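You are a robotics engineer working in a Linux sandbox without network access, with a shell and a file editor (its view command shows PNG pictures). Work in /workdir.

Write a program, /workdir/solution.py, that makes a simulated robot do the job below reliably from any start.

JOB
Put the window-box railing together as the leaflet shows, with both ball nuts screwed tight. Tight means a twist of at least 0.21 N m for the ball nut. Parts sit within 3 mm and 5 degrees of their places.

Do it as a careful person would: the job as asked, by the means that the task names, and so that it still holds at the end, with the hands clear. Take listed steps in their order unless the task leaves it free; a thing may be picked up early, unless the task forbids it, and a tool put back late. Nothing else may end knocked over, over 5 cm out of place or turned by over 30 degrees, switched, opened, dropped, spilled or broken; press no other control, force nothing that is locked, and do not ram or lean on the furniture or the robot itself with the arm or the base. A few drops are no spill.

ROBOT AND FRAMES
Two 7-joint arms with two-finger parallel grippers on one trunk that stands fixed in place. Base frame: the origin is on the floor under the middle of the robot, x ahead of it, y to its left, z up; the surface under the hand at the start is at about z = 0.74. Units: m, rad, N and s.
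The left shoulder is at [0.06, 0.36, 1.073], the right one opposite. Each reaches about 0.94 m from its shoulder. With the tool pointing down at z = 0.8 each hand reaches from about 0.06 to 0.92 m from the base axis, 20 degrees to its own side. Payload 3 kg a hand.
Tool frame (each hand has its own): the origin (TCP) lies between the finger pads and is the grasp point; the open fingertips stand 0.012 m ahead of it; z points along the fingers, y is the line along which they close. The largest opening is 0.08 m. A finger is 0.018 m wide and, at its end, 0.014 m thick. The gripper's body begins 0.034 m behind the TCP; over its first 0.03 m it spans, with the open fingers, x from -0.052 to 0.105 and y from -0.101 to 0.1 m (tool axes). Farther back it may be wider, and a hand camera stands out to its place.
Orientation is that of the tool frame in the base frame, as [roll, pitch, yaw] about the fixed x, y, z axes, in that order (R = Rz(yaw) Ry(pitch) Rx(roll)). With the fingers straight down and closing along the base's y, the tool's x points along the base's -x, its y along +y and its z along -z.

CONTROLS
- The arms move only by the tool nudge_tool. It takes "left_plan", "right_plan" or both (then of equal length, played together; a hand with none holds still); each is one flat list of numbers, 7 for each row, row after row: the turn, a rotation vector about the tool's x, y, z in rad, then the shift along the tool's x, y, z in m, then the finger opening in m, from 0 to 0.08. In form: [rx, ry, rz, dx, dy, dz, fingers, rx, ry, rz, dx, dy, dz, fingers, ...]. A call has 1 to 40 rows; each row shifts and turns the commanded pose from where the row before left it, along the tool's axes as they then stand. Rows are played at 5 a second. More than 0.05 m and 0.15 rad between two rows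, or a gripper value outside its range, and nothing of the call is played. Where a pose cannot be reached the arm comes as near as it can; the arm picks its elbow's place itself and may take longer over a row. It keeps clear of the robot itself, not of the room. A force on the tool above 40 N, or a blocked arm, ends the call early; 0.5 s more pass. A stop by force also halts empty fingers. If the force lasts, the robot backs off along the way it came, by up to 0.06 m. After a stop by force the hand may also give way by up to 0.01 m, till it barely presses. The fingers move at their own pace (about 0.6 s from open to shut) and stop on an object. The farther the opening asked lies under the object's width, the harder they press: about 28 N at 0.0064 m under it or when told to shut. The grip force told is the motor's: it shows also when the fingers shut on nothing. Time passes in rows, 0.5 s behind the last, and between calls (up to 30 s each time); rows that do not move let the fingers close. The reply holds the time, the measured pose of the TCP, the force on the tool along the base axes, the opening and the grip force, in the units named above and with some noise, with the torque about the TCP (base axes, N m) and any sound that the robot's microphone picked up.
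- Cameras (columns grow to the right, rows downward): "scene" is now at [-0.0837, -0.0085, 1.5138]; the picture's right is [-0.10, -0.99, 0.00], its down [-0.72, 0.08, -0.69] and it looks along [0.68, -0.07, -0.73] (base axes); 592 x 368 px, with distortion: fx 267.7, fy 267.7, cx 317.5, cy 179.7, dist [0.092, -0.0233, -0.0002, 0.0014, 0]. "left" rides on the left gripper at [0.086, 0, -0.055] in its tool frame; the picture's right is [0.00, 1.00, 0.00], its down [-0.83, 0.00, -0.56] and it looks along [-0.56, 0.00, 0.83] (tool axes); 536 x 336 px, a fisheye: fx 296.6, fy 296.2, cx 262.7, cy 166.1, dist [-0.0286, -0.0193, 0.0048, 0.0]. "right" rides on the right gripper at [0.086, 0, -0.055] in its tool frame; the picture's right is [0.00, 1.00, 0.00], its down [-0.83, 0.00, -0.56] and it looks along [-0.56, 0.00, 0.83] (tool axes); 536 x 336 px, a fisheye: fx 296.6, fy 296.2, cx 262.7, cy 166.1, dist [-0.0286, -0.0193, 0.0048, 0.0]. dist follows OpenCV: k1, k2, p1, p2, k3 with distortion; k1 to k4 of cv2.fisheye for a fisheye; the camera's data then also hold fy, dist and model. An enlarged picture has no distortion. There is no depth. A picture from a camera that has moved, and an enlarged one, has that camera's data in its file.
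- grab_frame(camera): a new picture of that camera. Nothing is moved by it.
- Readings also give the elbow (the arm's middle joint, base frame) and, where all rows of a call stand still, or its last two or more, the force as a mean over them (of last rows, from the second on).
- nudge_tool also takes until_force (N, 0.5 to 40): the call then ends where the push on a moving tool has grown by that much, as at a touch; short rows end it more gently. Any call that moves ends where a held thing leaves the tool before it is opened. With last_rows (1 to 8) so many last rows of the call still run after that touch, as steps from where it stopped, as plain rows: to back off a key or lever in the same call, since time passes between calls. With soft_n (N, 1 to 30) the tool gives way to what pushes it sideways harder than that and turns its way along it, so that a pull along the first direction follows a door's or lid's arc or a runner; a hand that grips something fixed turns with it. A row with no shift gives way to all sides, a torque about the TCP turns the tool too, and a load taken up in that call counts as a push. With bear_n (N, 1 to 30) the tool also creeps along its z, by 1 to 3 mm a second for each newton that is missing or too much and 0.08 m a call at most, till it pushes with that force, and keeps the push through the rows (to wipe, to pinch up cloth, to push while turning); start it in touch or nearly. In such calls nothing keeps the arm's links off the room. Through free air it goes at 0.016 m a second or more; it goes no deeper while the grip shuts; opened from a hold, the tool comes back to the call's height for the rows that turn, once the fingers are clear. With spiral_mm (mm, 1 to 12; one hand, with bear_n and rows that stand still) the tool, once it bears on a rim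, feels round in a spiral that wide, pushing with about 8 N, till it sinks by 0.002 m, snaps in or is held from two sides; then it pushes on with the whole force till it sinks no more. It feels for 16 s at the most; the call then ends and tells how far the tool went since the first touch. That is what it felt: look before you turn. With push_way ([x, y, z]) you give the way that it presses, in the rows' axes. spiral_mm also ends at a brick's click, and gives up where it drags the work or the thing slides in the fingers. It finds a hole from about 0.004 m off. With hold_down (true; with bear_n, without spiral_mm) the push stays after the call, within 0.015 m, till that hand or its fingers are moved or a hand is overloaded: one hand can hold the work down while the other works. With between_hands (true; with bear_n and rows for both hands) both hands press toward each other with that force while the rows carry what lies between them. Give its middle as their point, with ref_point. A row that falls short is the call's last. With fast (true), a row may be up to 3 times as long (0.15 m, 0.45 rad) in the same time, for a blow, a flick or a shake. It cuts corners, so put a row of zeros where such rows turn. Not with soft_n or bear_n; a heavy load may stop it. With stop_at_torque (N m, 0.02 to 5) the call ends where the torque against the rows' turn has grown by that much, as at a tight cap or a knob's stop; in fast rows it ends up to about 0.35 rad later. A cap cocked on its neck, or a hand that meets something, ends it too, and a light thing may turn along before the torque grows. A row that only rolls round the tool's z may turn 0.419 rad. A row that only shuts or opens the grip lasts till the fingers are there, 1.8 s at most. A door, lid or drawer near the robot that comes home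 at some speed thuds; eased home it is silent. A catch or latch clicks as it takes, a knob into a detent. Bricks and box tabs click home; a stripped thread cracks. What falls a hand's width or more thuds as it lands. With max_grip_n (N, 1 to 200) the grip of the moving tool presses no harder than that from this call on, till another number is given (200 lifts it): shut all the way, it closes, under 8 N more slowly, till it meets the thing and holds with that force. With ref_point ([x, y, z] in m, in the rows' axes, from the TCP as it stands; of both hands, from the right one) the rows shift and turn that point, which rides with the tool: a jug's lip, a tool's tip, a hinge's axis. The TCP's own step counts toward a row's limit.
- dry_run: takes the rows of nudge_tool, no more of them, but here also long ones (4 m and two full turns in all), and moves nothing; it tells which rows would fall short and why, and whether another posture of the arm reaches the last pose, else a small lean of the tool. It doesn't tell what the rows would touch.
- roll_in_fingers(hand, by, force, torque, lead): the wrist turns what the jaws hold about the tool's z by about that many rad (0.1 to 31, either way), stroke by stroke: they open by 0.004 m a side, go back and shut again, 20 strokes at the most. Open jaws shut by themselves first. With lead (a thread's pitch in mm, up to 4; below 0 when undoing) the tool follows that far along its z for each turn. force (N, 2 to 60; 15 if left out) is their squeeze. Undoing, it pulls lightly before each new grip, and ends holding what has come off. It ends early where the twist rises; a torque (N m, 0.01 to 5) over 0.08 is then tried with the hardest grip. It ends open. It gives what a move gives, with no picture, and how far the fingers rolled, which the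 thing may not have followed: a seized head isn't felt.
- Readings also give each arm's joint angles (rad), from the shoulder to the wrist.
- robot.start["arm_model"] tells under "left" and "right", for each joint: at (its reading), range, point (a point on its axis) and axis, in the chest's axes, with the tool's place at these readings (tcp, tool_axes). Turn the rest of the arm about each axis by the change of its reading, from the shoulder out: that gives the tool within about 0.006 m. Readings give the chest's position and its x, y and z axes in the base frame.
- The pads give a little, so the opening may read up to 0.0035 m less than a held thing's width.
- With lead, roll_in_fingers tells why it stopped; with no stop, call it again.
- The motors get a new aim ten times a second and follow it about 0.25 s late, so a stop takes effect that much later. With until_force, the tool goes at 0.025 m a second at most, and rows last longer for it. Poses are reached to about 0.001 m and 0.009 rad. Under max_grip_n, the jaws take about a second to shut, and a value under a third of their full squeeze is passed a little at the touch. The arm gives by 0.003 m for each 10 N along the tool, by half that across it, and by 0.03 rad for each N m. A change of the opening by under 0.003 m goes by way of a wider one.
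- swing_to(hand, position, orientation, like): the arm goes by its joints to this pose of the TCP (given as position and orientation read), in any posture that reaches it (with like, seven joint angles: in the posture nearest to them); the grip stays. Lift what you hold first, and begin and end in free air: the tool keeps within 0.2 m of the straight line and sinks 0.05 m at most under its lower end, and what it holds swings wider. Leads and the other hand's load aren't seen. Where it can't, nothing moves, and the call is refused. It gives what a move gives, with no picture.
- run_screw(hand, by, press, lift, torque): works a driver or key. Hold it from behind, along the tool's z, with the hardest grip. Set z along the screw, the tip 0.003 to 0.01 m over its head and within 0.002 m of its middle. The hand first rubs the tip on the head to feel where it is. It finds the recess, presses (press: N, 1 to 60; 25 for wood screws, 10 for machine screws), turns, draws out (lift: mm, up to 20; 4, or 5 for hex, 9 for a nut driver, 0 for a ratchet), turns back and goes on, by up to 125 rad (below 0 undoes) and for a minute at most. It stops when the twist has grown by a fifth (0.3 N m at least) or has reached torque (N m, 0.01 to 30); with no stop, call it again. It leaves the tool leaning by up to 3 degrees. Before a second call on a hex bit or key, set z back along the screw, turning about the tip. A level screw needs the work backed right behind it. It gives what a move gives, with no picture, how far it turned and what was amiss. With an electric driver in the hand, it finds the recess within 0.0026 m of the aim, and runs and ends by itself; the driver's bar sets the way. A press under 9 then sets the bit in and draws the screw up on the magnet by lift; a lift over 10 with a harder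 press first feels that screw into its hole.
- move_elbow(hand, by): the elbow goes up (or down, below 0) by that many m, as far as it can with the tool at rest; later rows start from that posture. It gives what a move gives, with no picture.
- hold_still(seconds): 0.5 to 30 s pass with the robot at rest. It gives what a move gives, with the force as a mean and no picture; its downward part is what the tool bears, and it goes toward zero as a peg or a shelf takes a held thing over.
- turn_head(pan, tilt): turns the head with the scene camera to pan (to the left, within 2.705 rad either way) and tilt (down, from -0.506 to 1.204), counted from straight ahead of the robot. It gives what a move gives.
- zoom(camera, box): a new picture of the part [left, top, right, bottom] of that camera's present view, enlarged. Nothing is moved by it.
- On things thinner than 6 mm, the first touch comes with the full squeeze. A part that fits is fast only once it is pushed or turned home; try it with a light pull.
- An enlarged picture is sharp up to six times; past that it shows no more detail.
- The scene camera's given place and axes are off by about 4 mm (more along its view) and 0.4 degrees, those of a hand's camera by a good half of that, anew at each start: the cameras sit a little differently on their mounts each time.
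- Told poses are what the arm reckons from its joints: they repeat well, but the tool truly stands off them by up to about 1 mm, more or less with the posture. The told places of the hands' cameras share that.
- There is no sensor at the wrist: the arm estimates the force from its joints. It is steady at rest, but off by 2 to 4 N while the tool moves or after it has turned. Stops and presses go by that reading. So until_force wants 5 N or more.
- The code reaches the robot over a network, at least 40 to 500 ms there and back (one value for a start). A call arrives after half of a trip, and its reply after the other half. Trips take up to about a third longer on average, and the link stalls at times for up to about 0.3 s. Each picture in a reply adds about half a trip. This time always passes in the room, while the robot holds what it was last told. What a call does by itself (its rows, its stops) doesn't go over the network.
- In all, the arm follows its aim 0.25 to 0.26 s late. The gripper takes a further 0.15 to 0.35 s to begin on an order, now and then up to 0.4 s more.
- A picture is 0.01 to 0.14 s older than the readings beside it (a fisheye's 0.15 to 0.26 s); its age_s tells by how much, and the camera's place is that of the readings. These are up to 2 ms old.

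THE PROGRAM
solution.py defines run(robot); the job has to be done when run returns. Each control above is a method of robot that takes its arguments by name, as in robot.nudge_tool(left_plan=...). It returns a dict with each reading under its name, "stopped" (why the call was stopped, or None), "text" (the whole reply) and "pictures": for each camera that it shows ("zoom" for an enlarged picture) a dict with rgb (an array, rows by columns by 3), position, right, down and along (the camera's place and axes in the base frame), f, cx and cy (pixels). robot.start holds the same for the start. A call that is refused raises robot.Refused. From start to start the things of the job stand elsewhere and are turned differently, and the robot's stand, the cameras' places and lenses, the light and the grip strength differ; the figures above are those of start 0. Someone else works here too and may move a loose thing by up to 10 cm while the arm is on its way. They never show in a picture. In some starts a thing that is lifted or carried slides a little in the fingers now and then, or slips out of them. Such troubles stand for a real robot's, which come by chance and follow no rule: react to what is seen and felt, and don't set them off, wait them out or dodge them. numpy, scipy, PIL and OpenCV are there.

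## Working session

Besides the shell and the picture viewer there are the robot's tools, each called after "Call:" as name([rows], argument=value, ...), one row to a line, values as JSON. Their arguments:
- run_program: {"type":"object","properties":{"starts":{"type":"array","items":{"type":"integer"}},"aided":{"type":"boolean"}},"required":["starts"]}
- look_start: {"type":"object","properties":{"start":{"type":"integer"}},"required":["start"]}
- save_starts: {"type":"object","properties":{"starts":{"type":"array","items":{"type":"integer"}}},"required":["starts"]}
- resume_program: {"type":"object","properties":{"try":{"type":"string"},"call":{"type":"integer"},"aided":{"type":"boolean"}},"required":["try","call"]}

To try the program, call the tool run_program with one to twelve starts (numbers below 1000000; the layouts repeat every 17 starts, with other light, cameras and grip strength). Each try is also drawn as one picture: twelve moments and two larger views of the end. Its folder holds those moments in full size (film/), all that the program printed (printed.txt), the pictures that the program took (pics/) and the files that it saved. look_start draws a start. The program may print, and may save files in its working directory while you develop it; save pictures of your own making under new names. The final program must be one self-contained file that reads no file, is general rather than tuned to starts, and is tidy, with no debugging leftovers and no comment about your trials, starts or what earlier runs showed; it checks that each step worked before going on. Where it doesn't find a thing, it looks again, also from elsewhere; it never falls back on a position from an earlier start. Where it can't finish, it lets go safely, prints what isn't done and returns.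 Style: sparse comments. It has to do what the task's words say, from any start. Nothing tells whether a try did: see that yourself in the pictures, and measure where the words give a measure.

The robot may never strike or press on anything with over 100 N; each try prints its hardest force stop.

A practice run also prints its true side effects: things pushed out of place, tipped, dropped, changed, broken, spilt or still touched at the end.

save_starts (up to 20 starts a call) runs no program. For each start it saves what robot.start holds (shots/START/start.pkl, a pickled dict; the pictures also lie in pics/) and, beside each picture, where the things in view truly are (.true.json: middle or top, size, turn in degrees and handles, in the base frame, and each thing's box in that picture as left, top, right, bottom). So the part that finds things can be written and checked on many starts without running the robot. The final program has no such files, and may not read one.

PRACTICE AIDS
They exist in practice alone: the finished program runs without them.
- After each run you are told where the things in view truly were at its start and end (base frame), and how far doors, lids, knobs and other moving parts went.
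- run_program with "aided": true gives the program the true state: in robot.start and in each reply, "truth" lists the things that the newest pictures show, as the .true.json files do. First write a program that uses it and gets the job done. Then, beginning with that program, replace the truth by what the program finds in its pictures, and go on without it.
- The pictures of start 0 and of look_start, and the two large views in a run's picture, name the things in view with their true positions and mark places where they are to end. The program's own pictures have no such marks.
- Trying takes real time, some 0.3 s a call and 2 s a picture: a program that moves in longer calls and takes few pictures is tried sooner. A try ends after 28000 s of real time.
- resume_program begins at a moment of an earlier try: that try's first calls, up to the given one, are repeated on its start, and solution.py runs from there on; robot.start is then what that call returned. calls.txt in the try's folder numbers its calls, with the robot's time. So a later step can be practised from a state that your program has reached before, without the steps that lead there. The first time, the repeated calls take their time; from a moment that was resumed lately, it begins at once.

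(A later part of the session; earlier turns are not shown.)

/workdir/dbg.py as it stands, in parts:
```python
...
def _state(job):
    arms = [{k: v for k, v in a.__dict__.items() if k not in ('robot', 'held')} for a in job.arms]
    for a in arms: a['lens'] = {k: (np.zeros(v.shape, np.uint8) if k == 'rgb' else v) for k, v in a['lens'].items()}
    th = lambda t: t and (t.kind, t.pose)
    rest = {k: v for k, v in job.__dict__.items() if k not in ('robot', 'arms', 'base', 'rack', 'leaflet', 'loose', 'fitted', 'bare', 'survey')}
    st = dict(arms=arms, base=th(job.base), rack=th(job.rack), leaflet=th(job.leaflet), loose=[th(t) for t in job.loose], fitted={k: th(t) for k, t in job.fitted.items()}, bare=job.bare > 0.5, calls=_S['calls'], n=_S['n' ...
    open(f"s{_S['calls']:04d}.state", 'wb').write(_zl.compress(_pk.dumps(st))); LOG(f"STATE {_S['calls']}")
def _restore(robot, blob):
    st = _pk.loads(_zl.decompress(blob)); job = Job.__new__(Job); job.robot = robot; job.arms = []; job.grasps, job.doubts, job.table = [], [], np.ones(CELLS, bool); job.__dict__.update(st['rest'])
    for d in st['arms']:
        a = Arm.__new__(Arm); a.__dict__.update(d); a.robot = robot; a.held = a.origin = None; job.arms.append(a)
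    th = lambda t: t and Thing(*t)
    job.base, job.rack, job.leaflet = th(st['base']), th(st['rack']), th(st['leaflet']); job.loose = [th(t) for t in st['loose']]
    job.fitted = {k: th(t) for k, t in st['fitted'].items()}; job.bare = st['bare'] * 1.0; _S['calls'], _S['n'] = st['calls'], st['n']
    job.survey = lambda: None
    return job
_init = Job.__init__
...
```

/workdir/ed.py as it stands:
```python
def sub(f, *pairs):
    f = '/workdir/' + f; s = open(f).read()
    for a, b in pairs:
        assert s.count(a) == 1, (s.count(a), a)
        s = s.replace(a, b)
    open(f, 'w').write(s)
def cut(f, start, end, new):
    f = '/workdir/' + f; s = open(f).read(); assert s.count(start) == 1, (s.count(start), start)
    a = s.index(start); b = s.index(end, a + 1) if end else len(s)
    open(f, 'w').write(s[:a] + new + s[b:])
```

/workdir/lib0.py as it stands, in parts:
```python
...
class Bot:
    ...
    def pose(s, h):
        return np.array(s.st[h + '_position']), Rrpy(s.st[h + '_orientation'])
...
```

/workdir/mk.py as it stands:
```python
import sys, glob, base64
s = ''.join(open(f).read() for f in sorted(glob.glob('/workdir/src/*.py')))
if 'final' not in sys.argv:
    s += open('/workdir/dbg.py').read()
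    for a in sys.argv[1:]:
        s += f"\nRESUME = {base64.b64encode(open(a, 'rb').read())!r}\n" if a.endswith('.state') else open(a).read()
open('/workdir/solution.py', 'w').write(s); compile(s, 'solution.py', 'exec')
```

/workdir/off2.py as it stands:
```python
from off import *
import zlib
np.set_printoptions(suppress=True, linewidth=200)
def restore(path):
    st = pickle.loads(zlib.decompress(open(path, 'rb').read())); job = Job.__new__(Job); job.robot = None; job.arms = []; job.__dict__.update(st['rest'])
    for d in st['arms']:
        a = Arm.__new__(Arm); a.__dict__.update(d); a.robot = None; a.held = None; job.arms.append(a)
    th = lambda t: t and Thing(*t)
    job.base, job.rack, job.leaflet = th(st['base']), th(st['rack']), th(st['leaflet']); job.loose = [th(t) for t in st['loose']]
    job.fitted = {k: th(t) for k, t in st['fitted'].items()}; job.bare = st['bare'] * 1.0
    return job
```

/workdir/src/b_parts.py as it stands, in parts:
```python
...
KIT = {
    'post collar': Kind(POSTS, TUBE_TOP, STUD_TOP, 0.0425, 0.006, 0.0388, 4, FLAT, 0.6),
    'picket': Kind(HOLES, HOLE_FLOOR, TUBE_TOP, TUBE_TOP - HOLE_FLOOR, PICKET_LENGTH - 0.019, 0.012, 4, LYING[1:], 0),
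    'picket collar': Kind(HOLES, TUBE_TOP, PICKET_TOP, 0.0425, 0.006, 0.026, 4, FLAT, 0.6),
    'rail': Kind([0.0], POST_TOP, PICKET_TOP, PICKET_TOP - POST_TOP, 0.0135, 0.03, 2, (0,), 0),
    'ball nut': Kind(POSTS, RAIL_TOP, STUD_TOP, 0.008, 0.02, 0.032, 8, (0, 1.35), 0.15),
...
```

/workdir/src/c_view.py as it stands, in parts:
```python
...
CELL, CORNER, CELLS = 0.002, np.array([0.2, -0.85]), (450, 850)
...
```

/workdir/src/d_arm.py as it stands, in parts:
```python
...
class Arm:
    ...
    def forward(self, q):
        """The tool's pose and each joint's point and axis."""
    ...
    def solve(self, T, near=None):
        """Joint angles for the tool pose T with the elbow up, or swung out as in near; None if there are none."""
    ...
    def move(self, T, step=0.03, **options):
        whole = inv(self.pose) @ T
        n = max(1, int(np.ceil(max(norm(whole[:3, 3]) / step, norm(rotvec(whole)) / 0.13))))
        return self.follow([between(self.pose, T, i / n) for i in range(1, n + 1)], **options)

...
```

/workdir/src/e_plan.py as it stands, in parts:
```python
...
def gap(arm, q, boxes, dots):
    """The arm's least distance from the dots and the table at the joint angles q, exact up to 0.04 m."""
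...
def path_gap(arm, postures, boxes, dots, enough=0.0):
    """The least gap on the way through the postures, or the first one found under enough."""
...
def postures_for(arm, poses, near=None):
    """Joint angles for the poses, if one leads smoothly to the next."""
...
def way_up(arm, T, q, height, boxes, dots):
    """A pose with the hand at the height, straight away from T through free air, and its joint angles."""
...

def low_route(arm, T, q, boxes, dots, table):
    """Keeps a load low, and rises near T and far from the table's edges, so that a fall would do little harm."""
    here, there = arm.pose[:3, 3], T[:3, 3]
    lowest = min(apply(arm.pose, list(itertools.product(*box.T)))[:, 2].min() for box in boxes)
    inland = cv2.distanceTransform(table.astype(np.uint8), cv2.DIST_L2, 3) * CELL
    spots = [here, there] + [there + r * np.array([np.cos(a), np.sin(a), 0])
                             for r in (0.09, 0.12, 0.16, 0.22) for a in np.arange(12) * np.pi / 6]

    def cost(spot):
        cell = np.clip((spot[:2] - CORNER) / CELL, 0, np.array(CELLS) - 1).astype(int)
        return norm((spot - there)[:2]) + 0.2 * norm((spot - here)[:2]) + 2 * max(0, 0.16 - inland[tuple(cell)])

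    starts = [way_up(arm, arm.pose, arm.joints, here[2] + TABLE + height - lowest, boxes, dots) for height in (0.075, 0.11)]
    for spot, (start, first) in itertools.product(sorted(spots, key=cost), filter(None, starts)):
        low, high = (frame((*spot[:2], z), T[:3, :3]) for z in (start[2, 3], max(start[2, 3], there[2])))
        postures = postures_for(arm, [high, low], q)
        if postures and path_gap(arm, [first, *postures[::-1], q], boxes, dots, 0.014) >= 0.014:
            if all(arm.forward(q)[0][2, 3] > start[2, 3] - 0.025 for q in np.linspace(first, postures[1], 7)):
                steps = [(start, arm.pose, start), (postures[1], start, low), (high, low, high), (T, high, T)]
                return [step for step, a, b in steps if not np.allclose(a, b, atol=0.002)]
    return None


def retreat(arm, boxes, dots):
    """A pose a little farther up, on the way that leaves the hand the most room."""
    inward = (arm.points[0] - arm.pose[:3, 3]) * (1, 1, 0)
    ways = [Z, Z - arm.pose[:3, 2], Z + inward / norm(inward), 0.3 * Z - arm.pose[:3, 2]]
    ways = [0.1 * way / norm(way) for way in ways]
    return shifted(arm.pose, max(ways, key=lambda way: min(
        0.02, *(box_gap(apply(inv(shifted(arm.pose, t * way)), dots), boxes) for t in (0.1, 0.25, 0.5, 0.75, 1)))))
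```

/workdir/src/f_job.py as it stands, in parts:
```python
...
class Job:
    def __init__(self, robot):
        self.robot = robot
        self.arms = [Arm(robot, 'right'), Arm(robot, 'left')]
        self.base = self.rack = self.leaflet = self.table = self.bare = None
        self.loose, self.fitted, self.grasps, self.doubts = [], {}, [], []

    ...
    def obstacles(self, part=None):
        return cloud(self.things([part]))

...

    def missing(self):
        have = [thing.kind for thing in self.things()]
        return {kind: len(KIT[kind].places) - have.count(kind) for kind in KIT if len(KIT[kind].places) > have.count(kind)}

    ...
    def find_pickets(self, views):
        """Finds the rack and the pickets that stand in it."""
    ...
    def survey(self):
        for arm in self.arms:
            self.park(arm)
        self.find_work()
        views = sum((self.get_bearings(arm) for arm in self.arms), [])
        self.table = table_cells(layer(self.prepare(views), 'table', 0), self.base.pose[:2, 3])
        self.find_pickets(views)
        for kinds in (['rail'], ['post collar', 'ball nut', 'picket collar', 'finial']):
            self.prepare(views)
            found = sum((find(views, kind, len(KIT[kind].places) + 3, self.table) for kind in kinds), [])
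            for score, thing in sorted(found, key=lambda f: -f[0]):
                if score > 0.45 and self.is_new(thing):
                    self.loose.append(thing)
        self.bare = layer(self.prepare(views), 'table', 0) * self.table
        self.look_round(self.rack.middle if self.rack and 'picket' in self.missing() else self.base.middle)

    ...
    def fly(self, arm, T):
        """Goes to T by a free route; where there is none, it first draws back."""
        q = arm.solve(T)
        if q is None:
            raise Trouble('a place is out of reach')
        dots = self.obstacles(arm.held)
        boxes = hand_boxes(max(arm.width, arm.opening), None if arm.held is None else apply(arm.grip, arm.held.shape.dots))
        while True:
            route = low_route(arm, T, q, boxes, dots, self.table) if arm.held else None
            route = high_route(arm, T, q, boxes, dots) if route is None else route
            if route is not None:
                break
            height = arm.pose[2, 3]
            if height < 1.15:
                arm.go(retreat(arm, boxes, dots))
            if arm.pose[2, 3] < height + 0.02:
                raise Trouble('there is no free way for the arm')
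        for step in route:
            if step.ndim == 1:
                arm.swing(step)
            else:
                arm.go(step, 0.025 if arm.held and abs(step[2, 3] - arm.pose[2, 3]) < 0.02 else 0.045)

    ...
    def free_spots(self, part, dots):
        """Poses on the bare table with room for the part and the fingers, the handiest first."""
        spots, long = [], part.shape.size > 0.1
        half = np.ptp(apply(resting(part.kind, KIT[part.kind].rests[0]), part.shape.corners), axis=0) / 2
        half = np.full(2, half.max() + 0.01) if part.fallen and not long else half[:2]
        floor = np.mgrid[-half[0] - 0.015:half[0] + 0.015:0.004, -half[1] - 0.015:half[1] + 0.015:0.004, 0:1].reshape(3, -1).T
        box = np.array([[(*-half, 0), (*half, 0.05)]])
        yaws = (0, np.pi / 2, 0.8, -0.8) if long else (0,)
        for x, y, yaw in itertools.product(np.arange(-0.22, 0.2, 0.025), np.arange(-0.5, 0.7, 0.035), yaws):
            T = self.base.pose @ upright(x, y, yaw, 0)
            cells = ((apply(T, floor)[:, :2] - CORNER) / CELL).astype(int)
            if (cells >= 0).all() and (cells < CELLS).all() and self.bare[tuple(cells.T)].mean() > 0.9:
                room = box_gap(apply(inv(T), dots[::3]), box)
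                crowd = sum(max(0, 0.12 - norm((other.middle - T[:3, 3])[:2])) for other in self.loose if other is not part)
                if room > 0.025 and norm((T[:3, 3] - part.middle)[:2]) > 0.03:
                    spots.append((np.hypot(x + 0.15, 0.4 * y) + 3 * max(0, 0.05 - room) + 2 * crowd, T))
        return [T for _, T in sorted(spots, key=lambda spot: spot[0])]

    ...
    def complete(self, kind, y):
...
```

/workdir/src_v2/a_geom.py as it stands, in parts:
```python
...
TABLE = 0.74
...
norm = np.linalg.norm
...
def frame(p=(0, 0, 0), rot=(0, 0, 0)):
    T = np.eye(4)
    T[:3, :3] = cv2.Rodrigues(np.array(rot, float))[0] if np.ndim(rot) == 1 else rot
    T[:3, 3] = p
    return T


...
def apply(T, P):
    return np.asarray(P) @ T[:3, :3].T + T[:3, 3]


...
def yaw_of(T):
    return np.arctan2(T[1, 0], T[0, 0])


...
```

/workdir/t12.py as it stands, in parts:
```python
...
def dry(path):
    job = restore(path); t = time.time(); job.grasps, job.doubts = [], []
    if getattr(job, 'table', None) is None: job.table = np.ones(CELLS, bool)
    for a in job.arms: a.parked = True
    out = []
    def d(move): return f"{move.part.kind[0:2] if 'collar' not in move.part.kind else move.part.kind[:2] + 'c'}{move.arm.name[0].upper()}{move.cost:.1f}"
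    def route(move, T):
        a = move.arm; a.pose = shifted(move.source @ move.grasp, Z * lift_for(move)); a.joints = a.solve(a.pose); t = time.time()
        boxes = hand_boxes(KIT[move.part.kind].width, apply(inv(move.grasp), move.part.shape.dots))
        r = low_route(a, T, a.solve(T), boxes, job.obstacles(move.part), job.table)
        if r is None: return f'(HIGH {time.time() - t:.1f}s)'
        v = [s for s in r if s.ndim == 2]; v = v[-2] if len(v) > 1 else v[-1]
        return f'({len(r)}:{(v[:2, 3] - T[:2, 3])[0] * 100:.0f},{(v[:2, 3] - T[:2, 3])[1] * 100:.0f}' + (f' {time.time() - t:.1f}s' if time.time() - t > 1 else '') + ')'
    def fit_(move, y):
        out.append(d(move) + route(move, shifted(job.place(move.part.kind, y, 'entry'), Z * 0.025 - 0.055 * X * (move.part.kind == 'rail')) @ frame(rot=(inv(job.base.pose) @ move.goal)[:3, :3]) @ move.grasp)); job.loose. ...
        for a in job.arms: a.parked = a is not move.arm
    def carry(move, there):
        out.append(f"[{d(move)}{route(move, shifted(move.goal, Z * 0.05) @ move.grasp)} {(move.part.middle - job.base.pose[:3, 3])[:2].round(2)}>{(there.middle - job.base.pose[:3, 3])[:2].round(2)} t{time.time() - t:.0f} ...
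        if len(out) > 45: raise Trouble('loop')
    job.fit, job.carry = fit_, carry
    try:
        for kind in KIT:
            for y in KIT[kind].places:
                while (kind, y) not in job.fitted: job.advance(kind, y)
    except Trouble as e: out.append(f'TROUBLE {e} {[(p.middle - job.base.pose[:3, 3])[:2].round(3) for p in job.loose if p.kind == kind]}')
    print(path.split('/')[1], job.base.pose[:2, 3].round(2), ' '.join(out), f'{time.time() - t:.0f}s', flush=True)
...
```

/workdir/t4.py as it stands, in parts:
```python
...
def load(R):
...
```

```bash
cd /workdir && (timeout 280 python3 t12.py 0 9 > /tmp/a.txt 2>&1 &) ; timeout 280 python3 t12.py 4 16; sleep 15; cat /tmp/a.txt
```

```text
022_start4 [0.64 0.1 ] pocR0.9(4:5,-8) [pocR0.3(HIGH 2.0s) [ 0.12 -0.55]>[-0.07  0.09] t5] pocL1.2(4:5,-8) [fiR1.3(3:22,-37 1.1s) [ 0.15 -0.28]>[-0.07  0.09] t17] [baL1.1(HIGH 1.9s) [ 0.12 -0.12]>[-0.2   0.37] t32] piL0.1(3:4,48) piL0.1(3:-0,40) piL0.1(3:-5,32) piL0.1(3:-9,23) piL0.0(3:-14,15) picL1.1(4:-8,-4) picR1.1(4:14,-8 1.4s) picR1.0(4:-11,-19 1.4s) picR1.1(4:-16,0 1.1s) [picR0.4(3:15,10) [-0.04 -0.26]>[-0.19 -0.36] t53] picR1.3(HIGH 1.1s) [fiL0.4(3:9,-16) [-0.1  -0.03]>[-0.2   0.13] t59] raR0.2(4:-8,-4) baR0.0(4:-6,-10) baL0.1(4:-6,10) fiL0.2(4:-9,0) fiR0.4(4:14,-8 1.0s) fiR0.3(4:-19,-11) fiR0.8(HIGH 0.4s) fiR1.1(HIGH 1.2s) 69s
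022_start16 [0.59 0.1 ] pocR0.9(4:-6,10) pocR1.1(4:8,-14) [picR1.3(HIGH 1.5s) [ 0.16 -0.18]>[-0.09 -0.12] t16] [fiR0.2(3:21,-17) [ 0.14 -0.08]>[-0.07  0.09] t24] [fiR0.1(3:9,7) [ 0.04 -0.26]>[-0.04 -0.33] t30] piL0.2(3:-7,46) piL0.1(3:-2,41) piL0.1(3:-12,34) piL0.1(3:3,30) piL0.0(3:8,25) picL1.0(4:-9,0) picR1.1(4:14,-8) picR1.0(4:-9,0) picR1.3(4:-14,-8) picR1.3(4:-11,-36) raR0.6(4:-8,4) baR0.0(4:-6,-10) baL0.3(4:-16,-57 1.9s) fiR0.3(4:-8,-14) fiR0.3(4:19,-11 1.9s) fiR0.3(4:14,-8) fiR0.6(4:14,-8) fiR0.9(HIGH 0.4s) 61s
022_start0 [0.69 0.05] pocR0.9(4:-5,-8) pocR1.2(4:-19,-11 1.0s) [fiL1.8(3:31,-32 1.3s) [ 0.17 -0.05]>[-0.15  0.27] t10] [picL2.1(3:19,-18) [ 0.11 -0.1 ]>[-0.07  0.09] t20] [picL0.6(3:33,-6) [0.13 0.04]>[-0.2   0.09] t25] [baR0.5(3:20,-9) [ 0.   -0.24]>[-0.19 -0.15] t35] piL0.2(3:10,41) piL0.1(3:-0,36) piL0.1(3:5,30) piL0.3(3:16,25) piL0.5(3:21,19) picL1.0(4:-9,0) picL1.2(4:-9,0) picR1.5(4:-9,0) picR1.5(3:-7,4) picR2.3(HIGH 1.1s) raR0.2(4:-8,-1) baR0.0(4:-6,-10) baL0.1(4:-10,-6) fiL0.2(4:-10,6) fiR0.4(HIGH 1.0s) fiR0.4(HIGH 0.7s) fiR0.4(HIGH 0.7s) fiL0.6(4:-19,-11) 66s
022_start9 [0.64 0.  ] pocL1.6(4:-5,-8) [pocR1.0(HIGH 0.6s) [-0.06 -0.26]>[-0.2   0.23] t7] pocL0.9(4:-10,-6) [picR2.5(HIGH 0.8s) [ 0.06 -0.25]>[-0.2   0.23] t23] [fiR1.0(HIGH 0.9s) [ 0.11 -0.25]>[-0.2   0.13] t32] [picL0.4(3:17,-6) [0.1  0.04]>[-0.07  0.09] t38] [picL0.3(3:25,16) [0.15 0.04]>[-0.09 -0.12] t43] piL0.1(3:-8,44) piL0.1(3:-12,39) piL0.1(3:-3,32) piL0.1(3:3,26) piL0.1(3:8,20) picL1.1(4:-10,6) picL1.0(4:-9,0) picR1.2(4:-6,-40 1.3s) picR1.0(4:-9,0) picR1.5(3:-7,-2) [fiL0.1(3:-1,-24) [-0.21 -0.  ]>[-0.2   0.23] t61] raR0.2(4:-8,-4) baR0.0(4:-6,-10) baR0.3(4:-10,-67 1.3s) fiR0.2(4:8,-14) fiR0.3(4:-16,0 1.3s) fiR0.3(HIGH 0.9s) fiR0.3(4:-14,8) fiL0.4(4:-8,14) 73s
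```

```bash
cd /workdir && cat > t23.py <<'EOF'
import t12, off2, off, collections
from t12 import *
G = off.__dict__; _low = G['low_route']; cases = []
def low(arm, T, q, boxes, dots, table):
    r = _low(arm, T, q, boxes, dots, table)
    import copy; a = copy.copy(arm); a.lens = None
    cases.append((a.__dict__, T, q, boxes, dots, table, r is not None))
    return r
t12.low_route = low
for n in sys.argv[1:]:
    dry(sorted(glob.glob(f'runs/022_start{n}/s*.state') or glob.glob(f'runs/01[79]_start{n}/s*.state') or glob.glob(f'runs/009_start{n}/s*.state'))[0])
pickle.dump(cases, open(f'/tmp/cases{sys.argv[1]}.pkl', 'wb'))
EOF
(timeout 500 python3 t23.py 0 9 12 > /tmp/a.txt 2>&1 &) ; timeout 500 python3 t23.py 4 16 15 >/tmp/b.txt; sleep 20; ls -la /tmp/cases*
cat > t24.py <<'EOF'
from off2 import *
import collections
for f in sorted(glob.glob('/tmp/cases*.pkl')):
    for d, T, q, boxes, dots, table, ok in pickle.load(open(f, 'rb')):
        if ok: continue
        arm = Arm.__new__(Arm); arm.__dict__.update(d)
        here, there = arm.pose[:3, 3], T[:3, 3]
        lowest = min(apply(arm.pose, list(itertools.product(*box.T)))[:, 2].min() for box in boxes)
        starts = [way_up(arm, arm.pose, arm.joints, here[2] + TABLE + height - lowest, boxes, dots) for height in (0.075, 0.11)]
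        spots = [here, there] + [there + r * np.array([np.cos(a), np.sin(a), 0]) for r in (0.09, 0.12, 0.16, 0.22) for a in np.arange(12) * np.pi / 6]
        c = collections.Counter()
        for spot, (start, first) in itertools.product(spots, filter(None, starts)):
            low, high = (frame((*spot[:2], z), T[:3, :3]) for z in (start[2, 3], max(start[2, 3], there[2])))
            p = postures_for(arm, [high, low], q)
            c['ik' if not p else 'top' if path_gap(arm, [p[0], q], boxes, dots, 0.014) < 0.014 else 'rise' if path_gap(arm, p, boxes, dots, 0.014) < 0.014 else 'swing' if path_gap(arm, [first, p[1]], boxes, dots, 0.014) < 0.014 else 'dip'] += 1
        print(arm.name[0], here.round(2), round(np.degrees(yaw_of(arm.pose))), arm.pose[:3, 2].round(1), there.round(2), round(np.degrees(yaw_of(T))), 'start gaps', [s and round(gap(arm, s[1], boxes, dots), 3) for s in starts], 'end', round(gap(arm, q, boxes, dots), 3), dict(c))
EOF
python3 t24.py
```

```text
-rw-r--r-- 1 agent agent 35897548 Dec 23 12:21 /tmp/cases0.pkl
-rw-r--r-- 1 agent agent 34937259 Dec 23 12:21 /tmp/cases4.pkl
r [ 0.73 -0.26  0.77] 148 [-0.4  0.3 -0.9] [0.69 0.16 1.  ] 0 start gaps [np.float64(0.043), np.float64(0.076)] end 0.021 {'swing': 32, 'dip': 1, 'rise': 28, 'ik': 39}
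r [ 0.76 -0.32  0.78] -157 [ 0. -0. -1.] [ 0.69 -0.01  1.01] -90 start gaps [np.float64(0.073), np.float64(0.139)] end 0.025 {'top': 26, 'rise': 28, 'ik': 34, 'swing': 12}
r [ 0.67 -0.28  0.78] 143 [ 0. -0. -1.] [0.69 0.05 1.01] -90 start gaps [np.float64(0.047), np.float64(0.047)] end 0.025 {'top': 26, 'rise': 20, 'ik': 42, 'swing': 12}
r [ 0.59 -0.26  0.78] -89 [ 0. -0. -1.] [0.69 0.11 1.01] -90 start gaps [np.float64(0.071), np.float64(0.1)] end 0.025 {'top': 24, 'rise': 14, 'ik': 50, 'swing': 12}
r [ 0.58 -0.26  0.77] -82 [-0.  0. -1.] [0.44 0.24 0.8 ] -90 start gaps [np.float64(0.033), np.float64(0.039)] end 0.055 {'top': 23, 'swing': 53, 'ik': 24}
r [ 0.71 -0.26  0.77] 59 [ 0.3  0.4 -0.9] [0.44 0.24 0.81] 0 start gaps [np.float64(0.018), np.float64(0.018)] end 0.054 {'top': 27, 'swing': 61, 'ik': 12}
r [ 0.75 -0.25  0.78] 87 [ 0.   0.4 -0.9] [0.45 0.13 0.82] -90 start gaps [np.float64(0.052), np.float64(0.053)] end 0.051 {'top': 14, 'swing': 66, 'ik': 20}
r [ 0.65 -0.3   0.78] -96 [ 0.  0. -1.] [0.64 0.   1.01] -90 start gaps [np.float64(0.048), np.float64(0.06)] end 0.025 {'top': 28, 'rise': 39, 'ik': 20, 'swing': 13}
r [ 0.75 -0.32  0.77] 126 [-0.3  0.4 -0.9] [0.69 0.12 0.99] 0 start gaps [np.float64(0.043), np.float64(0.056)] end 0.02 {'rise': 20, 'ik': 30, 'swing': 47, 'dip': 3}
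r [ 0.82 -0.26  0.78] -87 [-0.   0.3 -1. ] [0.55 0.22 0.82] -90 start gaps [np.float64(0.024), np.float64(0.025)] end 0.045 {'top': 26, 'swing': 50, 'ik': 24}
r [ 0.76 -0.49  0.77] -94 [-0.  -0.4 -0.9] [0.69 0.01 1.  ] 0 start gaps [np.float64(0.073), np.float64(0.088)] end 0.021 {'ik': 16, 'rise': 60, 'swing': 24}
r [ 0.64 -0.31  0.78] -78 [ 0. -0. -1.] [0.69 0.06 1.  ] -90 start gaps [np.float64(0.018), np.float64(0.025)] end 0.025 {'top': 26, 'rise': 18, 'ik': 42, 'swing': 14}
r [ 0.76 -0.45  0.77] 133 [ 0. -0. -1.] [0.57 0.19 0.8 ] 0 start gaps [np.float64(0.057), np.float64(0.085)] end 0.026 {'top': 27, 'swing': 34, 'ik': 39}
l [ 0.76 -0.02  0.78] 72 [-0.1 -0.3 -1. ] [0.44 0.47 0.81] -180 start gaps [np.float64(0.043), np.float64(0.064)] end 0.042 {'top': 29, 'ik': 37, 'swing': 34}
r [ 0.45 -0.26  0.77] -180 [-0.5 -0.  -0.9] [0.64 0.21 1.  ] 0 start gaps [np.float64(0.106), np.float64(0.141)] end 0.021 {'ik': 40, 'rise': 30, 'swing': 30}
r [0.57 0.19 0.78] -180 [ 0.1  0.  -1. ] [0.64 0.16 1.  ] -90 start gaps [np.float64(0.013), np.float64(0.011)] end 0.023 {'rise': 22, 'ik': 42, 'top': 24, 'swing': 12}
r [ 0.8  -0.34  0.78] -37 [ 0.2 -0.2 -1. ] [0.64 0.21 1.  ] 0 start gaps [np.float64(0.057), np.float64(0.075)] end 0.021 {'top': 26, 'rise': 12, 'ik': 48, 'swing': 14}
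r [ 0.75 -0.1   0.77] 158 [-0.1  0.1 -1. ] [ 0.5  -0.02  0.81] -180 start gaps [np.float64(0.053), np.float64(0.057)] end 0.023 {'top': 51, 'swing': 49}
r [0.52 0.2  0.78] -180 [ 0.1  0.  -1. ] [0.59 0.21 1.  ] -90 start gaps [np.float64(0.013), np.float64(0.011)] end 0.023 {'rise': 20, 'ik': 44, 'top': 24, 'swing': 12}
r [ 0.77 -0.26  0.78] 111 [-0.1  0.4 -0.9] [0.49 0.2  0.82] 0 start gaps [np.float64(0.036), np.float64(0.049)] end 0.075 {'top': 21, 'swing': 68, 'ik': 11}
r [ 0.63 -0.24  0.77] 87 [ 0.   0.4 -0.9] [0.69 0.11 1.  ] 0 start gaps [np.float64(0.033), np.float64(0.042)] end 0.021 {'swing': 29, 'rise': 41, 'ik': 30}
```

```bash
cd /workdir && python3 - <<'EOF'
from ed import *
cut('src/e_plan.py', 'def low_route(', 'def retreat(', '''def low_route(arm, T, q, boxes, dots, inland):
    """Keeps a load low, round a corner if need be, and rises near T and far from the table's edges."""
    here, there = arm.pose[:3, 3], T[:3, 3]
    lowest = min(apply(arm.pose, list(itertools.product(*box.T)))[:, 2].min() for box in boxes)

    def free(*postures):
        return path_gap(arm, postures, boxes, dots, 0.012) >= 0.012

    def level(a, b):
        heights = [arm.forward(posture)[0][2, 3] for posture in np.linspace(a, b, 7)]
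        return min(heights) > heights[0] - 0.025 and free(a, b)

    starts = []
    for start, first in filter(None, (way_up(arm, arm.pose, arm.joints, here[2] + TABLE + height - lowest, boxes, dots)
                                      for height in (0.075, 0.11))):
        corners = [arm.solve(frame(start[:3, 3] - X * ahead, pose[:3, :3])) for ahead in (0.07, 0.14, 0.21, 0.28)
                   for pose in (T, start) if inland(here - X * ahead) > 0.07]
        starts += [(start, [first])] + [(start, [first, c]) for c in corners if c is not None and level(first, c)]
    spots = [here, there] + [there + r * np.array([np.cos(a), np.sin(a), 0])
                             for r in (0.09, 0.12, 0.16, 0.22) for a in np.arange(12) * np.pi / 6]
    spots.sort(key=lambda p: norm((p - there)[:2]) + 0.2 * norm((p - here)[:2]) + 2 * max(0, 0.16 - inland(p)))
    for spot, (z, group) in itertools.product(spots, [(z, list(g)) for z, g in itertools.groupby(starts, lambda s: s[0][2, 3])]):
        low, high = (frame((*spot[:2], height), T[:3, :3]) for height in (z, max(z, there[2])))
        postures = postures_for(arm, [high, low], q)
        for start, legs in group if postures and free(*postures[::-1], q) else ():
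            if level(legs[-1], postures[1]):
                steps = [(start, arm.pose, start), *((leg, 0, 1) for leg in legs[1:]), (postures[1], legs[-1], postures[1]),
                         (high, low, high), (T, high, T)]
                return [step for step, a, b in steps if not np.allclose(a, b, atol=0.002)]
    return None


''')
sub('src/f_job.py', ("route = low_route(arm, T, q, boxes, dots, self.table)", "route = low_route(arm, T, q, boxes, dots, self.inland)"),
("""    def missing(self):""", """    def inland(self, point):
        \"\"\"How far a point is from the table's edges.\"\"\"
        return self.shore[tuple(np.clip((point[:2] - CORNER) / CELL, 0, np.array(CELLS) - 1).astype(int))]

    def missing(self):"""),
("self.table = self.bare = None", "self.table = self.shore = self.bare = None"),
("""        self.find_pickets(views)
        for kinds in""", """        self.shore = cv2.distanceTransform(self.table.astype(np.uint8), cv2.DIST_L2, 3) * CELL
        self.find_pickets(views)
        for kinds in"""),
("""                    spots.append((np.hypot(x + 0.15, 0.4 * y) + 3 * max(0, 0.05 - room) + 2 * crowd, T))""",
 """                    way = 0.3 * norm((T[:3, 3] - part.middle)[:2]) + 3 * max(0, 0.085 - self.inland(T[:3, 3]))
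                    spots.append((np.hypot(x + 0.15, 0.4 * y) + 3 * max(0, 0.05 - room) + 2 * crowd + way, T))"""))
sub('dbg.py', ("job.survey = lambda: None", "job.survey = lambda: None; job.shore = cv2.distanceTransform(job.table.astype(np.uint8), cv2.DIST_L2, 3) * CELL"), ("'bare', 'survey')", "'bare', 'survey', 'shore')"))
sub('off2.py', ("    return job", "    job.grasps, job.doubts = [], []\n    if getattr(job, 'table', None) is None: job.table = np.ones(CELLS, bool)\n    job.shore = cv2.distanceTransform(job.table.astype(np.uint8), cv2.DIST_L2, 3) * CELL\n    return job"))
sub('t12.py', ("job.obstacles(move.part), job.table)", "job.obstacles(move.part), job.inland)"))
EOF
(timeout 500 python3 t12.py 0 9 12 > /tmp/a.txt 2>&1 &) ; timeout 500 python3 t12.py 4 16 15; sleep 20; cat /tmp/a.txt
```

```text
022_start4 [0.64 0.1 ] pocR0.9(4:5,-8) [pocR0.3(HIGH 2.2s) [ 0.12 -0.55]>[-0.07  0.09] t7] pocL1.2(5:-5,-8) [fiR1.3(3:22,-37 1.7s) [ 0.15 -0.28]>[-0.07  0.09] t18] [baL1.2(HIGH 5.2s) [ 0.12 -0.12]>[-0.15  0.41] t62] piL0.1(3:4,48) piL0.1(3:-0,40) piL0.1(3:-5,32) piL0.1(3:-9,23) piL0.0(3:-14,15) picL1.1(4:-8,-4) picR1.1(4:12,0) picR1.0(4:-11,-19) picR1.1(4:-16,0) [picR0.6(3:-7,-1) [-0.04 -0.26]>[ 0.03 -0.25] t82] picR1.5(5:-8,-4) [fiR0.7(3:-11,23 1.1s) [-0.1  -0.03]>[ 0.01 -0.25] t90] raR0.2(4:-8,-4) baR0.0(4:-8,-4) baL0.1(4:-8,4) fiR0.3(4:8,-14) fiR0.3(4:-19,-11) fiR0.6(5:-19,-11 1.1s) fiR0.8(5:-14,8) fiR1.1(5:-19,-11 3.3s) 103s
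022_start16 [0.59 0.1 ] pocR0.9(4:-4,8) pocR1.1(4:8,-14 1.7s) [picR1.3(HIGH 2.4s) [ 0.16 -0.18]>[-0.09 -0.12] t19] [fiR0.2(4:21,-17) [ 0.14 -0.08]>[-0.07  0.09] t28] [fiR0.1(3:9,7) [ 0.04 -0.26]>[-0.04 -0.33] t34] piL0.2(3:-7,46) piL0.1(4:-2,41) piL0.1(3:-12,34) piL0.1(3:3,30) piL0.0(3:8,25) picL1.0(4:-8,-4) picR1.1(4:12,0) picR1.0(5:-9,0) picR1.3(4:-14,-8) picR1.3(4:-11,-36) raR0.6(4:-8,4) baR0.0(4:-8,-4) baL0.3(4:-16,-57 2.5s) fiR0.3(5:-9,0) fiR0.3(4:19,-11) fiR0.3(4:14,-8) fiR0.6(4:14,-8) fiR0.9(5:-14,-8) 67s
022_start15 [ 0.69 -0.  ] pocR0.9(4:-5,-8) pocR1.0(5:-11,-19 1.7s) [picR1.3(3:20,-10 1.7s) [ 0.1  -0.18]>[-0.09 -0.08] t15] [fiR0.8(4:15,-35) [ 0.08 -0.26]>[-0.07  0.09] t23] [fiR1.3(3:21,-3) [ 0.14 -0.04]>[-0.07 -0.01] t41] piL0.3(3:10,42) piL0.1(3:5,36) piL0.1(3:0,31) piL0.1(3:-5,25) piL0.1(3:-10,20) picL1.1(4:-8,-4) picR1.4(5:-8,-4) picR1.0(4:11,-19) picR1.1(5:-11,-19 2.4s) picR1.3(5:-14,-8 1.2s) raR0.2(4:-8,4) baR0.0(4:-8,-4) [baR0.1(4:24,-41) [ 0.12 -0.53]>[-0.12 -0.12] t65] baL0.3(4:-8,-14) fiR0.3(4:8,-14) fiR0.3(4:-19,-11) fiR0.3(4:-14,-8) fiR1.0(5:-14,8) fiL0.9(5:-14,-8 1.1s) 76s
022_start0 [0.69 0.05] pocR0.9(4:-5,-8) pocR1.2(4:-19,-11 1.6s) [fiL2.2(4:29,-32 1.1s) [ 0.17 -0.05]>[-0.12  0.27] t16] [picL2.1(3:19,-18) [ 0.11 -0.1 ]>[-0.07  0.09] t25] [picL0.7(4:20,12) [0.13 0.04]>[-0.07 -0.08] t31] [baR0.4(3:2,22) [ 0.   -0.24]>[-0.02 -0.47] t39] piL0.2(3:10,41) piL0.1(4:-0,36) piL0.1(3:5,30) piL0.3(3:16,25) piL0.5(3:21,19) picL1.2(4:-8,-4) picL1.4(3:-7,-2) picR1.5(4:-9,0) picR1.5(3:-7,4) picR2.3(5:4,-43 1.8s) raR0.2(4:-8,-1) baR0.0(4:-8,-4) [baR0.0(3:18,-35) [-0.02 -0.47]>[-0.19 -0.12] t67] baL0.1(4:-9,0) fiL0.2(4:-10,6) fiR0.4(5:-16,0 1.4s) fiR0.4(5:-14,-8) fiR0.4(HIGH 0.9s) fiL0.6(5:-16,0 1.5s) 78s
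022_start9 [0.64 0.  ] pocL1.6(4:-5,-8) [pocR0.9(4:1,-18) [-0.06 -0.26]>[-0.07 -0.08] t7] pocL1.3(4:-5,-8) [picR2.4(4:17,-14 1.4s) [ 0.06 -0.25]>[-0.09 -0.12] t25] [fiR1.0(4:18,-34 3.0s) [ 0.11 -0.25]>[-0.07  0.09] t36] [picL0.5(4:25,-20) [0.1  0.04]>[-0.15  0.23] t44] [picL0.3(4:35,-9) [0.15 0.04]>[-0.2   0.13] t67] piL0.1(3:-8,44) piL0.1(3:-12,39) piL0.1(4:-3,32) piL0.1(3:3,26) piL0.1(3:8,20) picL1.0(4:-9,0) picL1.0(4:-9,0) picR1.2(5:-8,-14) picR1.0(4:-9,0) picL1.4(4:-14,-8 1.4s) [fiL0.0(3:-6,-24) [-0.21 -0.  ]>[-0.15  0.23] t87] raL0.2(4:-8,-4) baR0.1(4:-8,-4) baR0.3(4:-10,-67 1.4s) fiR0.2(5:-9,0) fiR0.3(4:-14,-8) fiR0.3(5:-19,-11 1.2s) fiL0.4(4:0,22) fiR0.7(5:-14,-8) 99s
022_start12 [ 0.69 -0.05] pocR1.0(4:-5,-8) pocR2.1(5:14,-8 1.6s) [fiR1.4(3:20,-13 2.5s) [ 0.13 -0.21]>[-0.07 -0.08] t19] [picR0.4(4:17,-10) [ 0.1 -0. ]>[-0.07  0.09] t26] [picR3.2(HIGH 2.4s) [0.17 0.06]>[-0.12  0.27] t35] piL0.7(3:3,44) piL0.1(3:-2,40) piL0.1(3:8,31) piL0.1(3:13,24) piL0.5(3:18,16) picL1.3(4:-8,4) picL1.1(4:-9,0) picR1.4(5:-8,-4) picR1.4(5:-11,-19 2.1s) picR1.5(3:-7,-2) raR0.2(4:-8,4) baR0.0(4:-8,-4) [baR0.0(4:19,-39) [-0.   -0.47]>[-0.19 -0.08] t66] baL0.2(4:-8,4) fiR0.3(4:-8,-14) fiR0.4(4:-16,0) fiR0.3(4:-14,-8) fiR0.5(HIGH 1.2s) fiL1.0(5:-14,-8 1.2s) 76s
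```

```bash
cd /workdir && python3 - <<'EOF'
from ed import *
sub('src/e_plan.py', ("""    spots.sort(key=lambda p: norm((p - there)[:2]) + 0.2 * norm((p - here)[:2]) + 2 * max(0, 0.16 - inland(p)))""",
"""    spots.sort(key=lambda p: norm((p - there)[:2]) + 0.2 * norm((p - here)[:2]) + max(0, p[0] - there[0])
               + 2 * max(0, 0.16 - inland(p)))"""))
EOF
cat > exp10.py <<'EOF'

def _assemble(self):
    kind, y = next((k, y) for k in KIT for y in KIT[k].places if (k, y) not in self.fitted)
    self.complete(kind, y)
Job.assemble = _assemble
Job.finish = lambda self: None
EOF
python3 mk.py runs/022_start4/s0280.state exp10.py
```

```text
(no output)
```

Call:
resume_program(try="022_start4", call=280, aided=true)

```text
start 4: the program ran to its end; ended at 602 s after 68 calls; force stops 0; side effects: none; picture: runs/025_start4/film.png
truly, at the start (base frame, m): picket middle [0.5, 0.368, 0.848], turned -61.0 degrees; small collar middle [0.441, -0.194, 0.748], turned 179.0 degrees; finial middle [0.798, -0.338, 0.768], turned 144.0 degrees; picket middle [0.546, 0.393, 0.848], turned -61.0 degrees; small collar middle [0.472, -0.132, 0.748], turned -123.0 degrees; finial middle [0.538, -0.135, 0.768], turned 46.0 degrees; picket middle [0.591, 0.418, 0.848], turned -61.0 degrees; small collar middle [0.598, -0.16, 0.748], turned 31.0 degrees; finial middle [0.685, -0.411, 0.768], turned 20.0 degrees; picket middle [0.637, 0.443, 0.848], turned -61.0 degrees; small collar middle [0.551, -0.452, 0.748], turned 72.0 degrees; finial middle [0.791, -0.179, 0.768], turned -148.0 degrees; picket middle [0.683, 0.468, 0.848], turned -61.0 degrees; small collar middle [0.478, -0.307, 0.748], turned -101.0 degrees; finial middle [0.539,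 0.075, 0.768], turned -19.0 degrees; top rail middle [0.495, 0.1, 0.747], turned -90.0 degrees
truly, at the end (base frame, m): picket middle [0.733, 0.217, 0.77], turned 118.0 degrees; small collar middle [0.441, -0.194, 0.748], turned 179.0 degrees; finial middle [0.798, -0.338, 0.768], turned 144.0 degrees; picket middle [0.64, 0.155, 0.851], turned -90.0 degrees; small collar middle [0.472, -0.132, 0.748], turned -123.0 degrees; finial middle [0.538, -0.135, 0.768], turned 46.0 degrees; picket middle [0.64, 0.1, 0.851], turned -90.0 degrees; small collar middle [0.598, -0.16, 0.748], turned 31.0 degrees; finial middle [0.685, -0.411, 0.768], turned 20.0 degrees; picket middle [0.639, 0.043, 0.851], turned -90.0 degrees; small collar middle [0.551, -0.452, 0.748], turned 72.0 degrees; finial middle [0.546, 0.201, 0.768], turned -93.0 degrees; picket middle [0.64, -0.012, 0.851], turned -90.0 degrees; small collar middle [0.478, -0.307, 0.748], turned -101.0 degrees; finial middle [0.539, 0.075, 0.768], turned -19.0 degrees; top rail middle [0.495, 0.1, 0.747], turned -90.0 degrees
Not done: 5 x picket collar not fitted; 1 x rail not fitted; 2 x ball nut not fitted; 5 x finial not fitted
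#283:a picket is not where it was; #299:a picket slipped out of the fingers; carry:picket(fallen); hang:picket(fallen); calls 348 pictures 67 sim 600.9 real 137 cpu 25
```

```bash
cd /workdir && cat lg.py; python3 lg.py 025_start4 280 350 t | cut -c1-250; ls runs/025_start4/*.jpg
```

```text
import sys, re
f, a, b = sys.argv[1], int(sys.argv[2]), int(sys.argv[3]); n = 0; ref = 0
for l in open(f'/workdir/runs/{f}/log.txt'):
    m = re.match(r'  #(\d+)', l)
    if m: n = int(m.group(1))
    if a <= n <= b:
        if 'REFUSED' in l:
            ref += 1
            if ref > 1: continue
        elif m and 'nudge' not in l: ref = 0
        if l.startswith(('     STOPPED', 'STATE')) or (l.startswith('     truth') and 't' not in sys.argv[4:]): continue
        if m and 'q' in sys.argv[4:] and not ('stopped' in l or 'heard' in l or 'REFUSED' in l): continue
        l = re.sub(r' M\[.*?\]', '', l) if 'm' not in sys.argv[4:] else l
        l = re.sub(r"stopped in row (\d+) \(\w+ hand\): (.{25}).*", r'STOP\1 \2', l).replace("'until_force': ", 'uf').replace("'max_grip_n': ", 'g').replace(', ', ',').replace('nudge ', '').replace('np.float64', '')
        print(re.sub(r' +', ' ', l.strip())[:190])
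#281 480.9 swing l p[0.8012,0.1889,0.8143] w0.0502 F[-0.5,0.6,-0.1] q[0.0,0.8,0.0,1.3,-0.1]
truth [('picket',[0.714,0.217,0.774],71.0,107)]
fit v051_aim aim picket d[-0.6,-0.0,-0.2,0.0,-2.2,0.0] s 0.71 like 0.00
TROUBLE a picket is not where it was
recover
look_round
#284 484.4 swing l p[0.6722,0.2173,1.0709] w0.0502 F[-0.5,0.3,-0.3] q[-0.0,1.4,0.1,1.6,0.2]
#287 491.2 swing l p[0.6722,0.3156,1.0702] w0.0502 F[-0.9,0.0,-0.3] q[0.0,1.5,0.0,1.6,0.1]
inspect picket [0.7135 0.2183 0.7764] yaw 70 tilt 108
truth []
truth []
-> 0.81 picket [0.7134 0.2175 0.7763] yaw 72 tilt 107 [ 0.9 -0.33 -0.3 ]
missing {}
picket [0.7134 0.2175 0.7763] yaw 72 tilt 107
advance picket 0.112
take picket [0.7134 0.2175 0.7763] yaw 72 tilt 107 left cost 1.27 open 0.032 hand yaw -19 z [-0.18 -0.07 -0.98]
#292 505.1 swing l p[0.7996,0.194,0.8138] w0.0502 F[1.1,0.7,-1.9] q[0.0,0.9,0.1,1.3,-3.3]
truth [('picket',[0.714,0.217,0.774],71.0,107)]
fit v056_aim aim picket d[0.3,-0.0,-0.2,0.0,-0.5,0.0] s 0.95 like 0.22
#295 508.0 l 1 p[0.7979,0.1938,0.805] w0.0322 F[0.7,1.5,-2.4] q[0.0,0.8,0.1,1.3,-3.3]
#296 511.1 l 3 {uf8} p[0.7887,0.1903,0.757] w0.0322 F[1.0,-0.7,2.4] q[0.0,0.9,0.1,1.2,-3.3] ["STOP3 the force on the tool cha
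#297 511.9 l 1 {uf8} p[0.7887,0.1905,0.7568] w0.0322 F[-3.5,0.7,3.7] q[0.0,0.9,0.1,1.2,-3.3]
#298 515.4 l 2 {g5} p[0.7896,0.1911,0.7556] w0.0121 F[-1.9,1.1,3.5] q[0.0,0.9,0.1,1.2,-3.3]
#299 519.6 l 15 p[0.7903,0.1908,0.9807] w0.0 F[-1.4,-1.2,-1.0] q[0.1,0.8,0.0,1.5,-3.3] ['STOP15 the held thing left the t
TROUBLE a picket slipped out of the fingers
recover
#300 521.2 l 2 {g200} p[0.7904,0.1908,0.981] w0.05 F[-1.6,-1.2,-1.1] q[0.1,0.8,0.0,1.5,-3.3]
look_round
#301 526.8 swing l p[0.7037,0.1913,1.0698] w0.05 F[-2.3,-0.8,-0.1] q[-0.0,1.4,0.1,1.4,0.2]
inspect picket [0.7981 0.1825 0.7427] yaw 74 tilt 90
truth []
truth []
-> 0.75 picket [0.798 0.1823 0.743 ] yaw 73 tilt 89 [ 0.96 -0.29 0.01]
missing {}
picket [0.798 0.1823 0.743 ] yaw 73 tilt 89
advance picket 0.112
carry picket [0.798 0.1823 0.743 ] yaw 73 tilt 89 left cost 2.19 open 0.032 hand yaw 163 z [-0.28 0.08 -0.96] > yaw -136 z [-0.2 -0.24 -0.95] at [0.721 0.159 0.746] picket [0.7941 0.2301 0.7
take picket [0.798 0.1823 0.743 ] yaw 73 tilt 89 left cost 2.19 open 0.032 hand yaw 163 z [-0.28 0.08 -0.96] > yaw -136 z [-0.2 -0.24 -0.95] at [0.721 0.159 0.746]
#306 538.4 swing l p[0.7762,0.1889,0.8136] w0.05 F[-1.8,-0.2,0.3] q[-0.0,0.7,-0.0,1.5,-0.0]
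truth [('picket',[0.797,0.182,0.746],74.0,90)]
fit v060_aim aim picket d[-0.5,0.0,-1.8,-0.0,3.2,-0.0] s 0.97 like 1.00
#309 541.3 l 1 p[0.7731,0.1892,0.8038] w0.032 F[-2.1,0.6,0.2] q[-0.0,0.8,-0.0,1.5,-0.0]
#310 544.0 l 3 {uf8} p[0.7577,0.1941,0.7564] w0.032 F[0.1,-0.6,-1.0] q[-0.0,0.9,-0.0,1.3,-0.0]
#311 545.5 l 2 {g200} p[0.7576,0.1939,0.7561] w0.0119 F[0.4,-0.5,-1.3] q[-0.0,0.9,-0.0,1.3,-0.0]
#312 546.5 l 2 p[0.7573,0.1943,0.7712] w0.0119 F[-0.1,-0.4,-2.8] q[-0.0,1.0,-0.0,1.3,-0.0]
set_down
#313 547.9 l 2 p[0.7566,0.1943,0.8488] w0.0119 F[1.2,-0.1,-2.4] q[0.0,1.0,-0.0,1.4,-0.0]
#314 549.9 swing l p[0.7654,0.2027,0.849] w0.0119 F[-1.6,-1.1,-2.3] q[0.0,1.2,0.3,1.2,0.8]
#315 550.8 l 1 p[0.7653,0.2024,0.8115] w0.0119 F[-0.5,-0.3,-0.7] q[0.0,1.2,0.3,1.1,0.8]
#316 551.8 l 1 p[0.7637,0.2023,0.7977] w0.0119 F[-0.1,-1.5,-1.8] q[0.0,1.2,0.3,1.1,0.8]
#317 552.7 l 1 p[0.7658,0.2023,0.7991] w0.0119 F[-1.7,-1.0,-2.6] q[0.0,1.2,0.3,1.1,0.8]
#318 555.2 l 9 {uf7} p[0.7654,0.2022,0.7576] w0.0119 F[-0.3,-0.6,0.7] q[0.0,1.2,0.3,1.1,0.8]
#319 556.7 l 2 {g200} p[0.7652,0.2025,0.7571] w0.0229 F[-0.1,0.2,1.5] q[0.0,1.2,0.3,1.1,0.8]
#320 557.8 l 2 p[0.7761,0.2153,0.8087] w0.0229 F[1.3,-0.2,0.8] q[0.0,1.1,0.3,1.2,0.8]
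look_round
#321 559.8 swing l p[0.7496,0.2305,1.0703] w0.0229 F[1.2,1.0,0.3] q[0.0,0.7,0.0,1.8,0.2]
inspect picket [0.7981 0.2307 0.741 ] yaw -45 tilt 89
truth []
truth []
-> 0.75 picket [0.7972 0.2304 0.7413] yaw -46 tilt 90 [-0.72 -0.7 -0.01]
missing {}
picket [0.7972 0.2304 0.7413] yaw -46 tilt 90
advance picket 0.112
take picket [0.7972 0.2304 0.7413] yaw -46 tilt 90 left cost 0.08 open 0.032 hand yaw -136 z [ 0.11 -0.11 -0.99]
#326 567.8 swing l p[0.8304,0.3167,0.9944] w0.0229 F[0.9,-0.1,1.1] q[-0.0,1.2,0.1,1.1,0.7]
truth [('picket',[0.796,0.231,0.746],134.0,90)]
fit v064_aim aim picket d[-0.4,-0.0,0.5,0.0,1.6,-0.0] s 0.91 like 0.99
#329 571.5 l 7 p[0.8499,0.2951,0.8031] w0.0319 F[1.2,-0.2,1.0] q[-0.0,1.1,0.1,0.9,0.8]
#330 574.5 l 3 {uf8} p[0.8557,0.289,0.7565] w0.0319 F[-0.1,-0.2,-0.5] q[0.0,1.0,0.1,0.9,0.8] ["STOP3 the force on the tool cha
#331 575.4 l 1 {uf8} p[0.8558,0.2889,0.7564] w0.0319 F[-1.7,-0.3,5.0] q[0.0,0.9,0.1,0.9,0.8]
#332 578.2 l 2 {g5} p[0.8558,0.2892,0.7551] w0.0121 F[-0.7,1.4,4.0] q[0.0,0.9,0.1,0.9,0.8]
#333 581.9 l 15 p[0.8547,0.2906,0.9781] w0.0121 F[-1.1,-0.6,-1.1] q[-0.0,1.0,0.1,1.2,0.8]
hang
#334 583.5 l 2 {g200} p[0.8549,0.2903,0.9782] w0.0115 F[-0.1,0.9,-0.5] q[-0.0,1.0,0.1,1.1,0.8]
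truth [('picket',[0.867,0.283,0.874],134.0,8)]
fit v065_hang measure picket d[-0.2,-0.0,0.3,0.8,-0.2,0.0] s 0.11 like 0.15
fit v065_hang measure picket d[0.5,0.6,-0.2,-0.3,-1.6,0.1] s 0.34 like 0.22
insert
#337 586.9 l 2 p[0.8546,0.2901,1.0278] w0.0115 F[0.0,-0.1,-2.0] q[-0.0,0.9,0.1,1.3,0.8]
#338 588.8 swing l p[0.6556,0.2127,1.028] w0.0117 F[0.7,1.4,-2.3] q[0.0,1.3,0.2,1.8,0.2]
#339 589.6 l 1 p[0.6568,0.2115,1.0108] w0.0115 F[-0.2,0.7,-1.9] q[0.0,1.3,0.2,1.8,0.2]
truth [('picket',[0.641,0.198,0.906],95.0,13)]
fit v066_sight measure picket d[0.2,0.3,-0.1,-6.3,-0.0,0.1] s 0.31 like 0.03
fit v066_sight measure picket d[0.5,0.4,0.1,8.2,0.4,0.3] s 0.37 like -0.01
fit v066_sight sight base d[-0.0,-0.3,0.0,-0.0,0.0,-0.5] s 0.79
#342 592.2 l 1 p[0.6572,0.2118,0.9902] w0.0117 F[-0.9,1.0,2.3] q[0.0,1.3,0.2,1.7,0.2]
#343 593.4 l 9 {uf10} p[0.657,0.2114,0.9891] w0.0117 F[1.0,0.3,-3.2] q[0.0,1.3,0.2,1.7,0.2] ["STOP3 the force on the tool cha
#344 598.5 l 22 {uf14} p[0.6571,0.2123,0.9466] w0.0115 F[-1.3,-0.3,-1.4] q[0.0,1.3,0.2,1.7,0.2]
#345 599.8 l 2 {g200} p[0.657,0.2123,0.9469] w0.0227 F[0.0,0.0,-0.7] q[0.0,1.3,0.2,1.7,0.2]
#346 600.9 l 2 p[0.6868,0.2221,0.9914] w0.0227 F[-1.0,-0.2,-0.9] q[0.0,1.1,0.2,1.8,0.2]
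seated picket 0.112
truth []
fit v067_seated seated picket d[0.0,-0.1,-1.8,2.5,1.5,6.5] s 0.66 like 0.76
-> picket [0.6393 0.2115 0.8497] yaw 0 tilt 0
runs/025_start4/v051_aim.jpg
runs/025_start4/v052_survey_view.jpg
runs/025_start4/v053_survey_view.jpg
runs/025_start4/v054_inspect.jpg
runs/025_start4/v055_inspect.jpg
runs/025_start4/v056_aim.jpg
runs/025_start4/v057_survey_view.jpg
runs/025_start4/v058_inspect.jpg
runs/025_start4/v059_inspect.jpg
runs/025_start4/v060_aim.jpg
runs/025_start4/v061_survey_view.jpg
runs/025_start4/v062_inspect.jpg
runs/025_start4/v063_inspect.jpg
runs/025_start4/v064_aim.jpg
runs/025_start4/v065_hang.jpg
runs/025_start4/v066_sight.jpg
runs/025_start4/v067_seated.jpg
```

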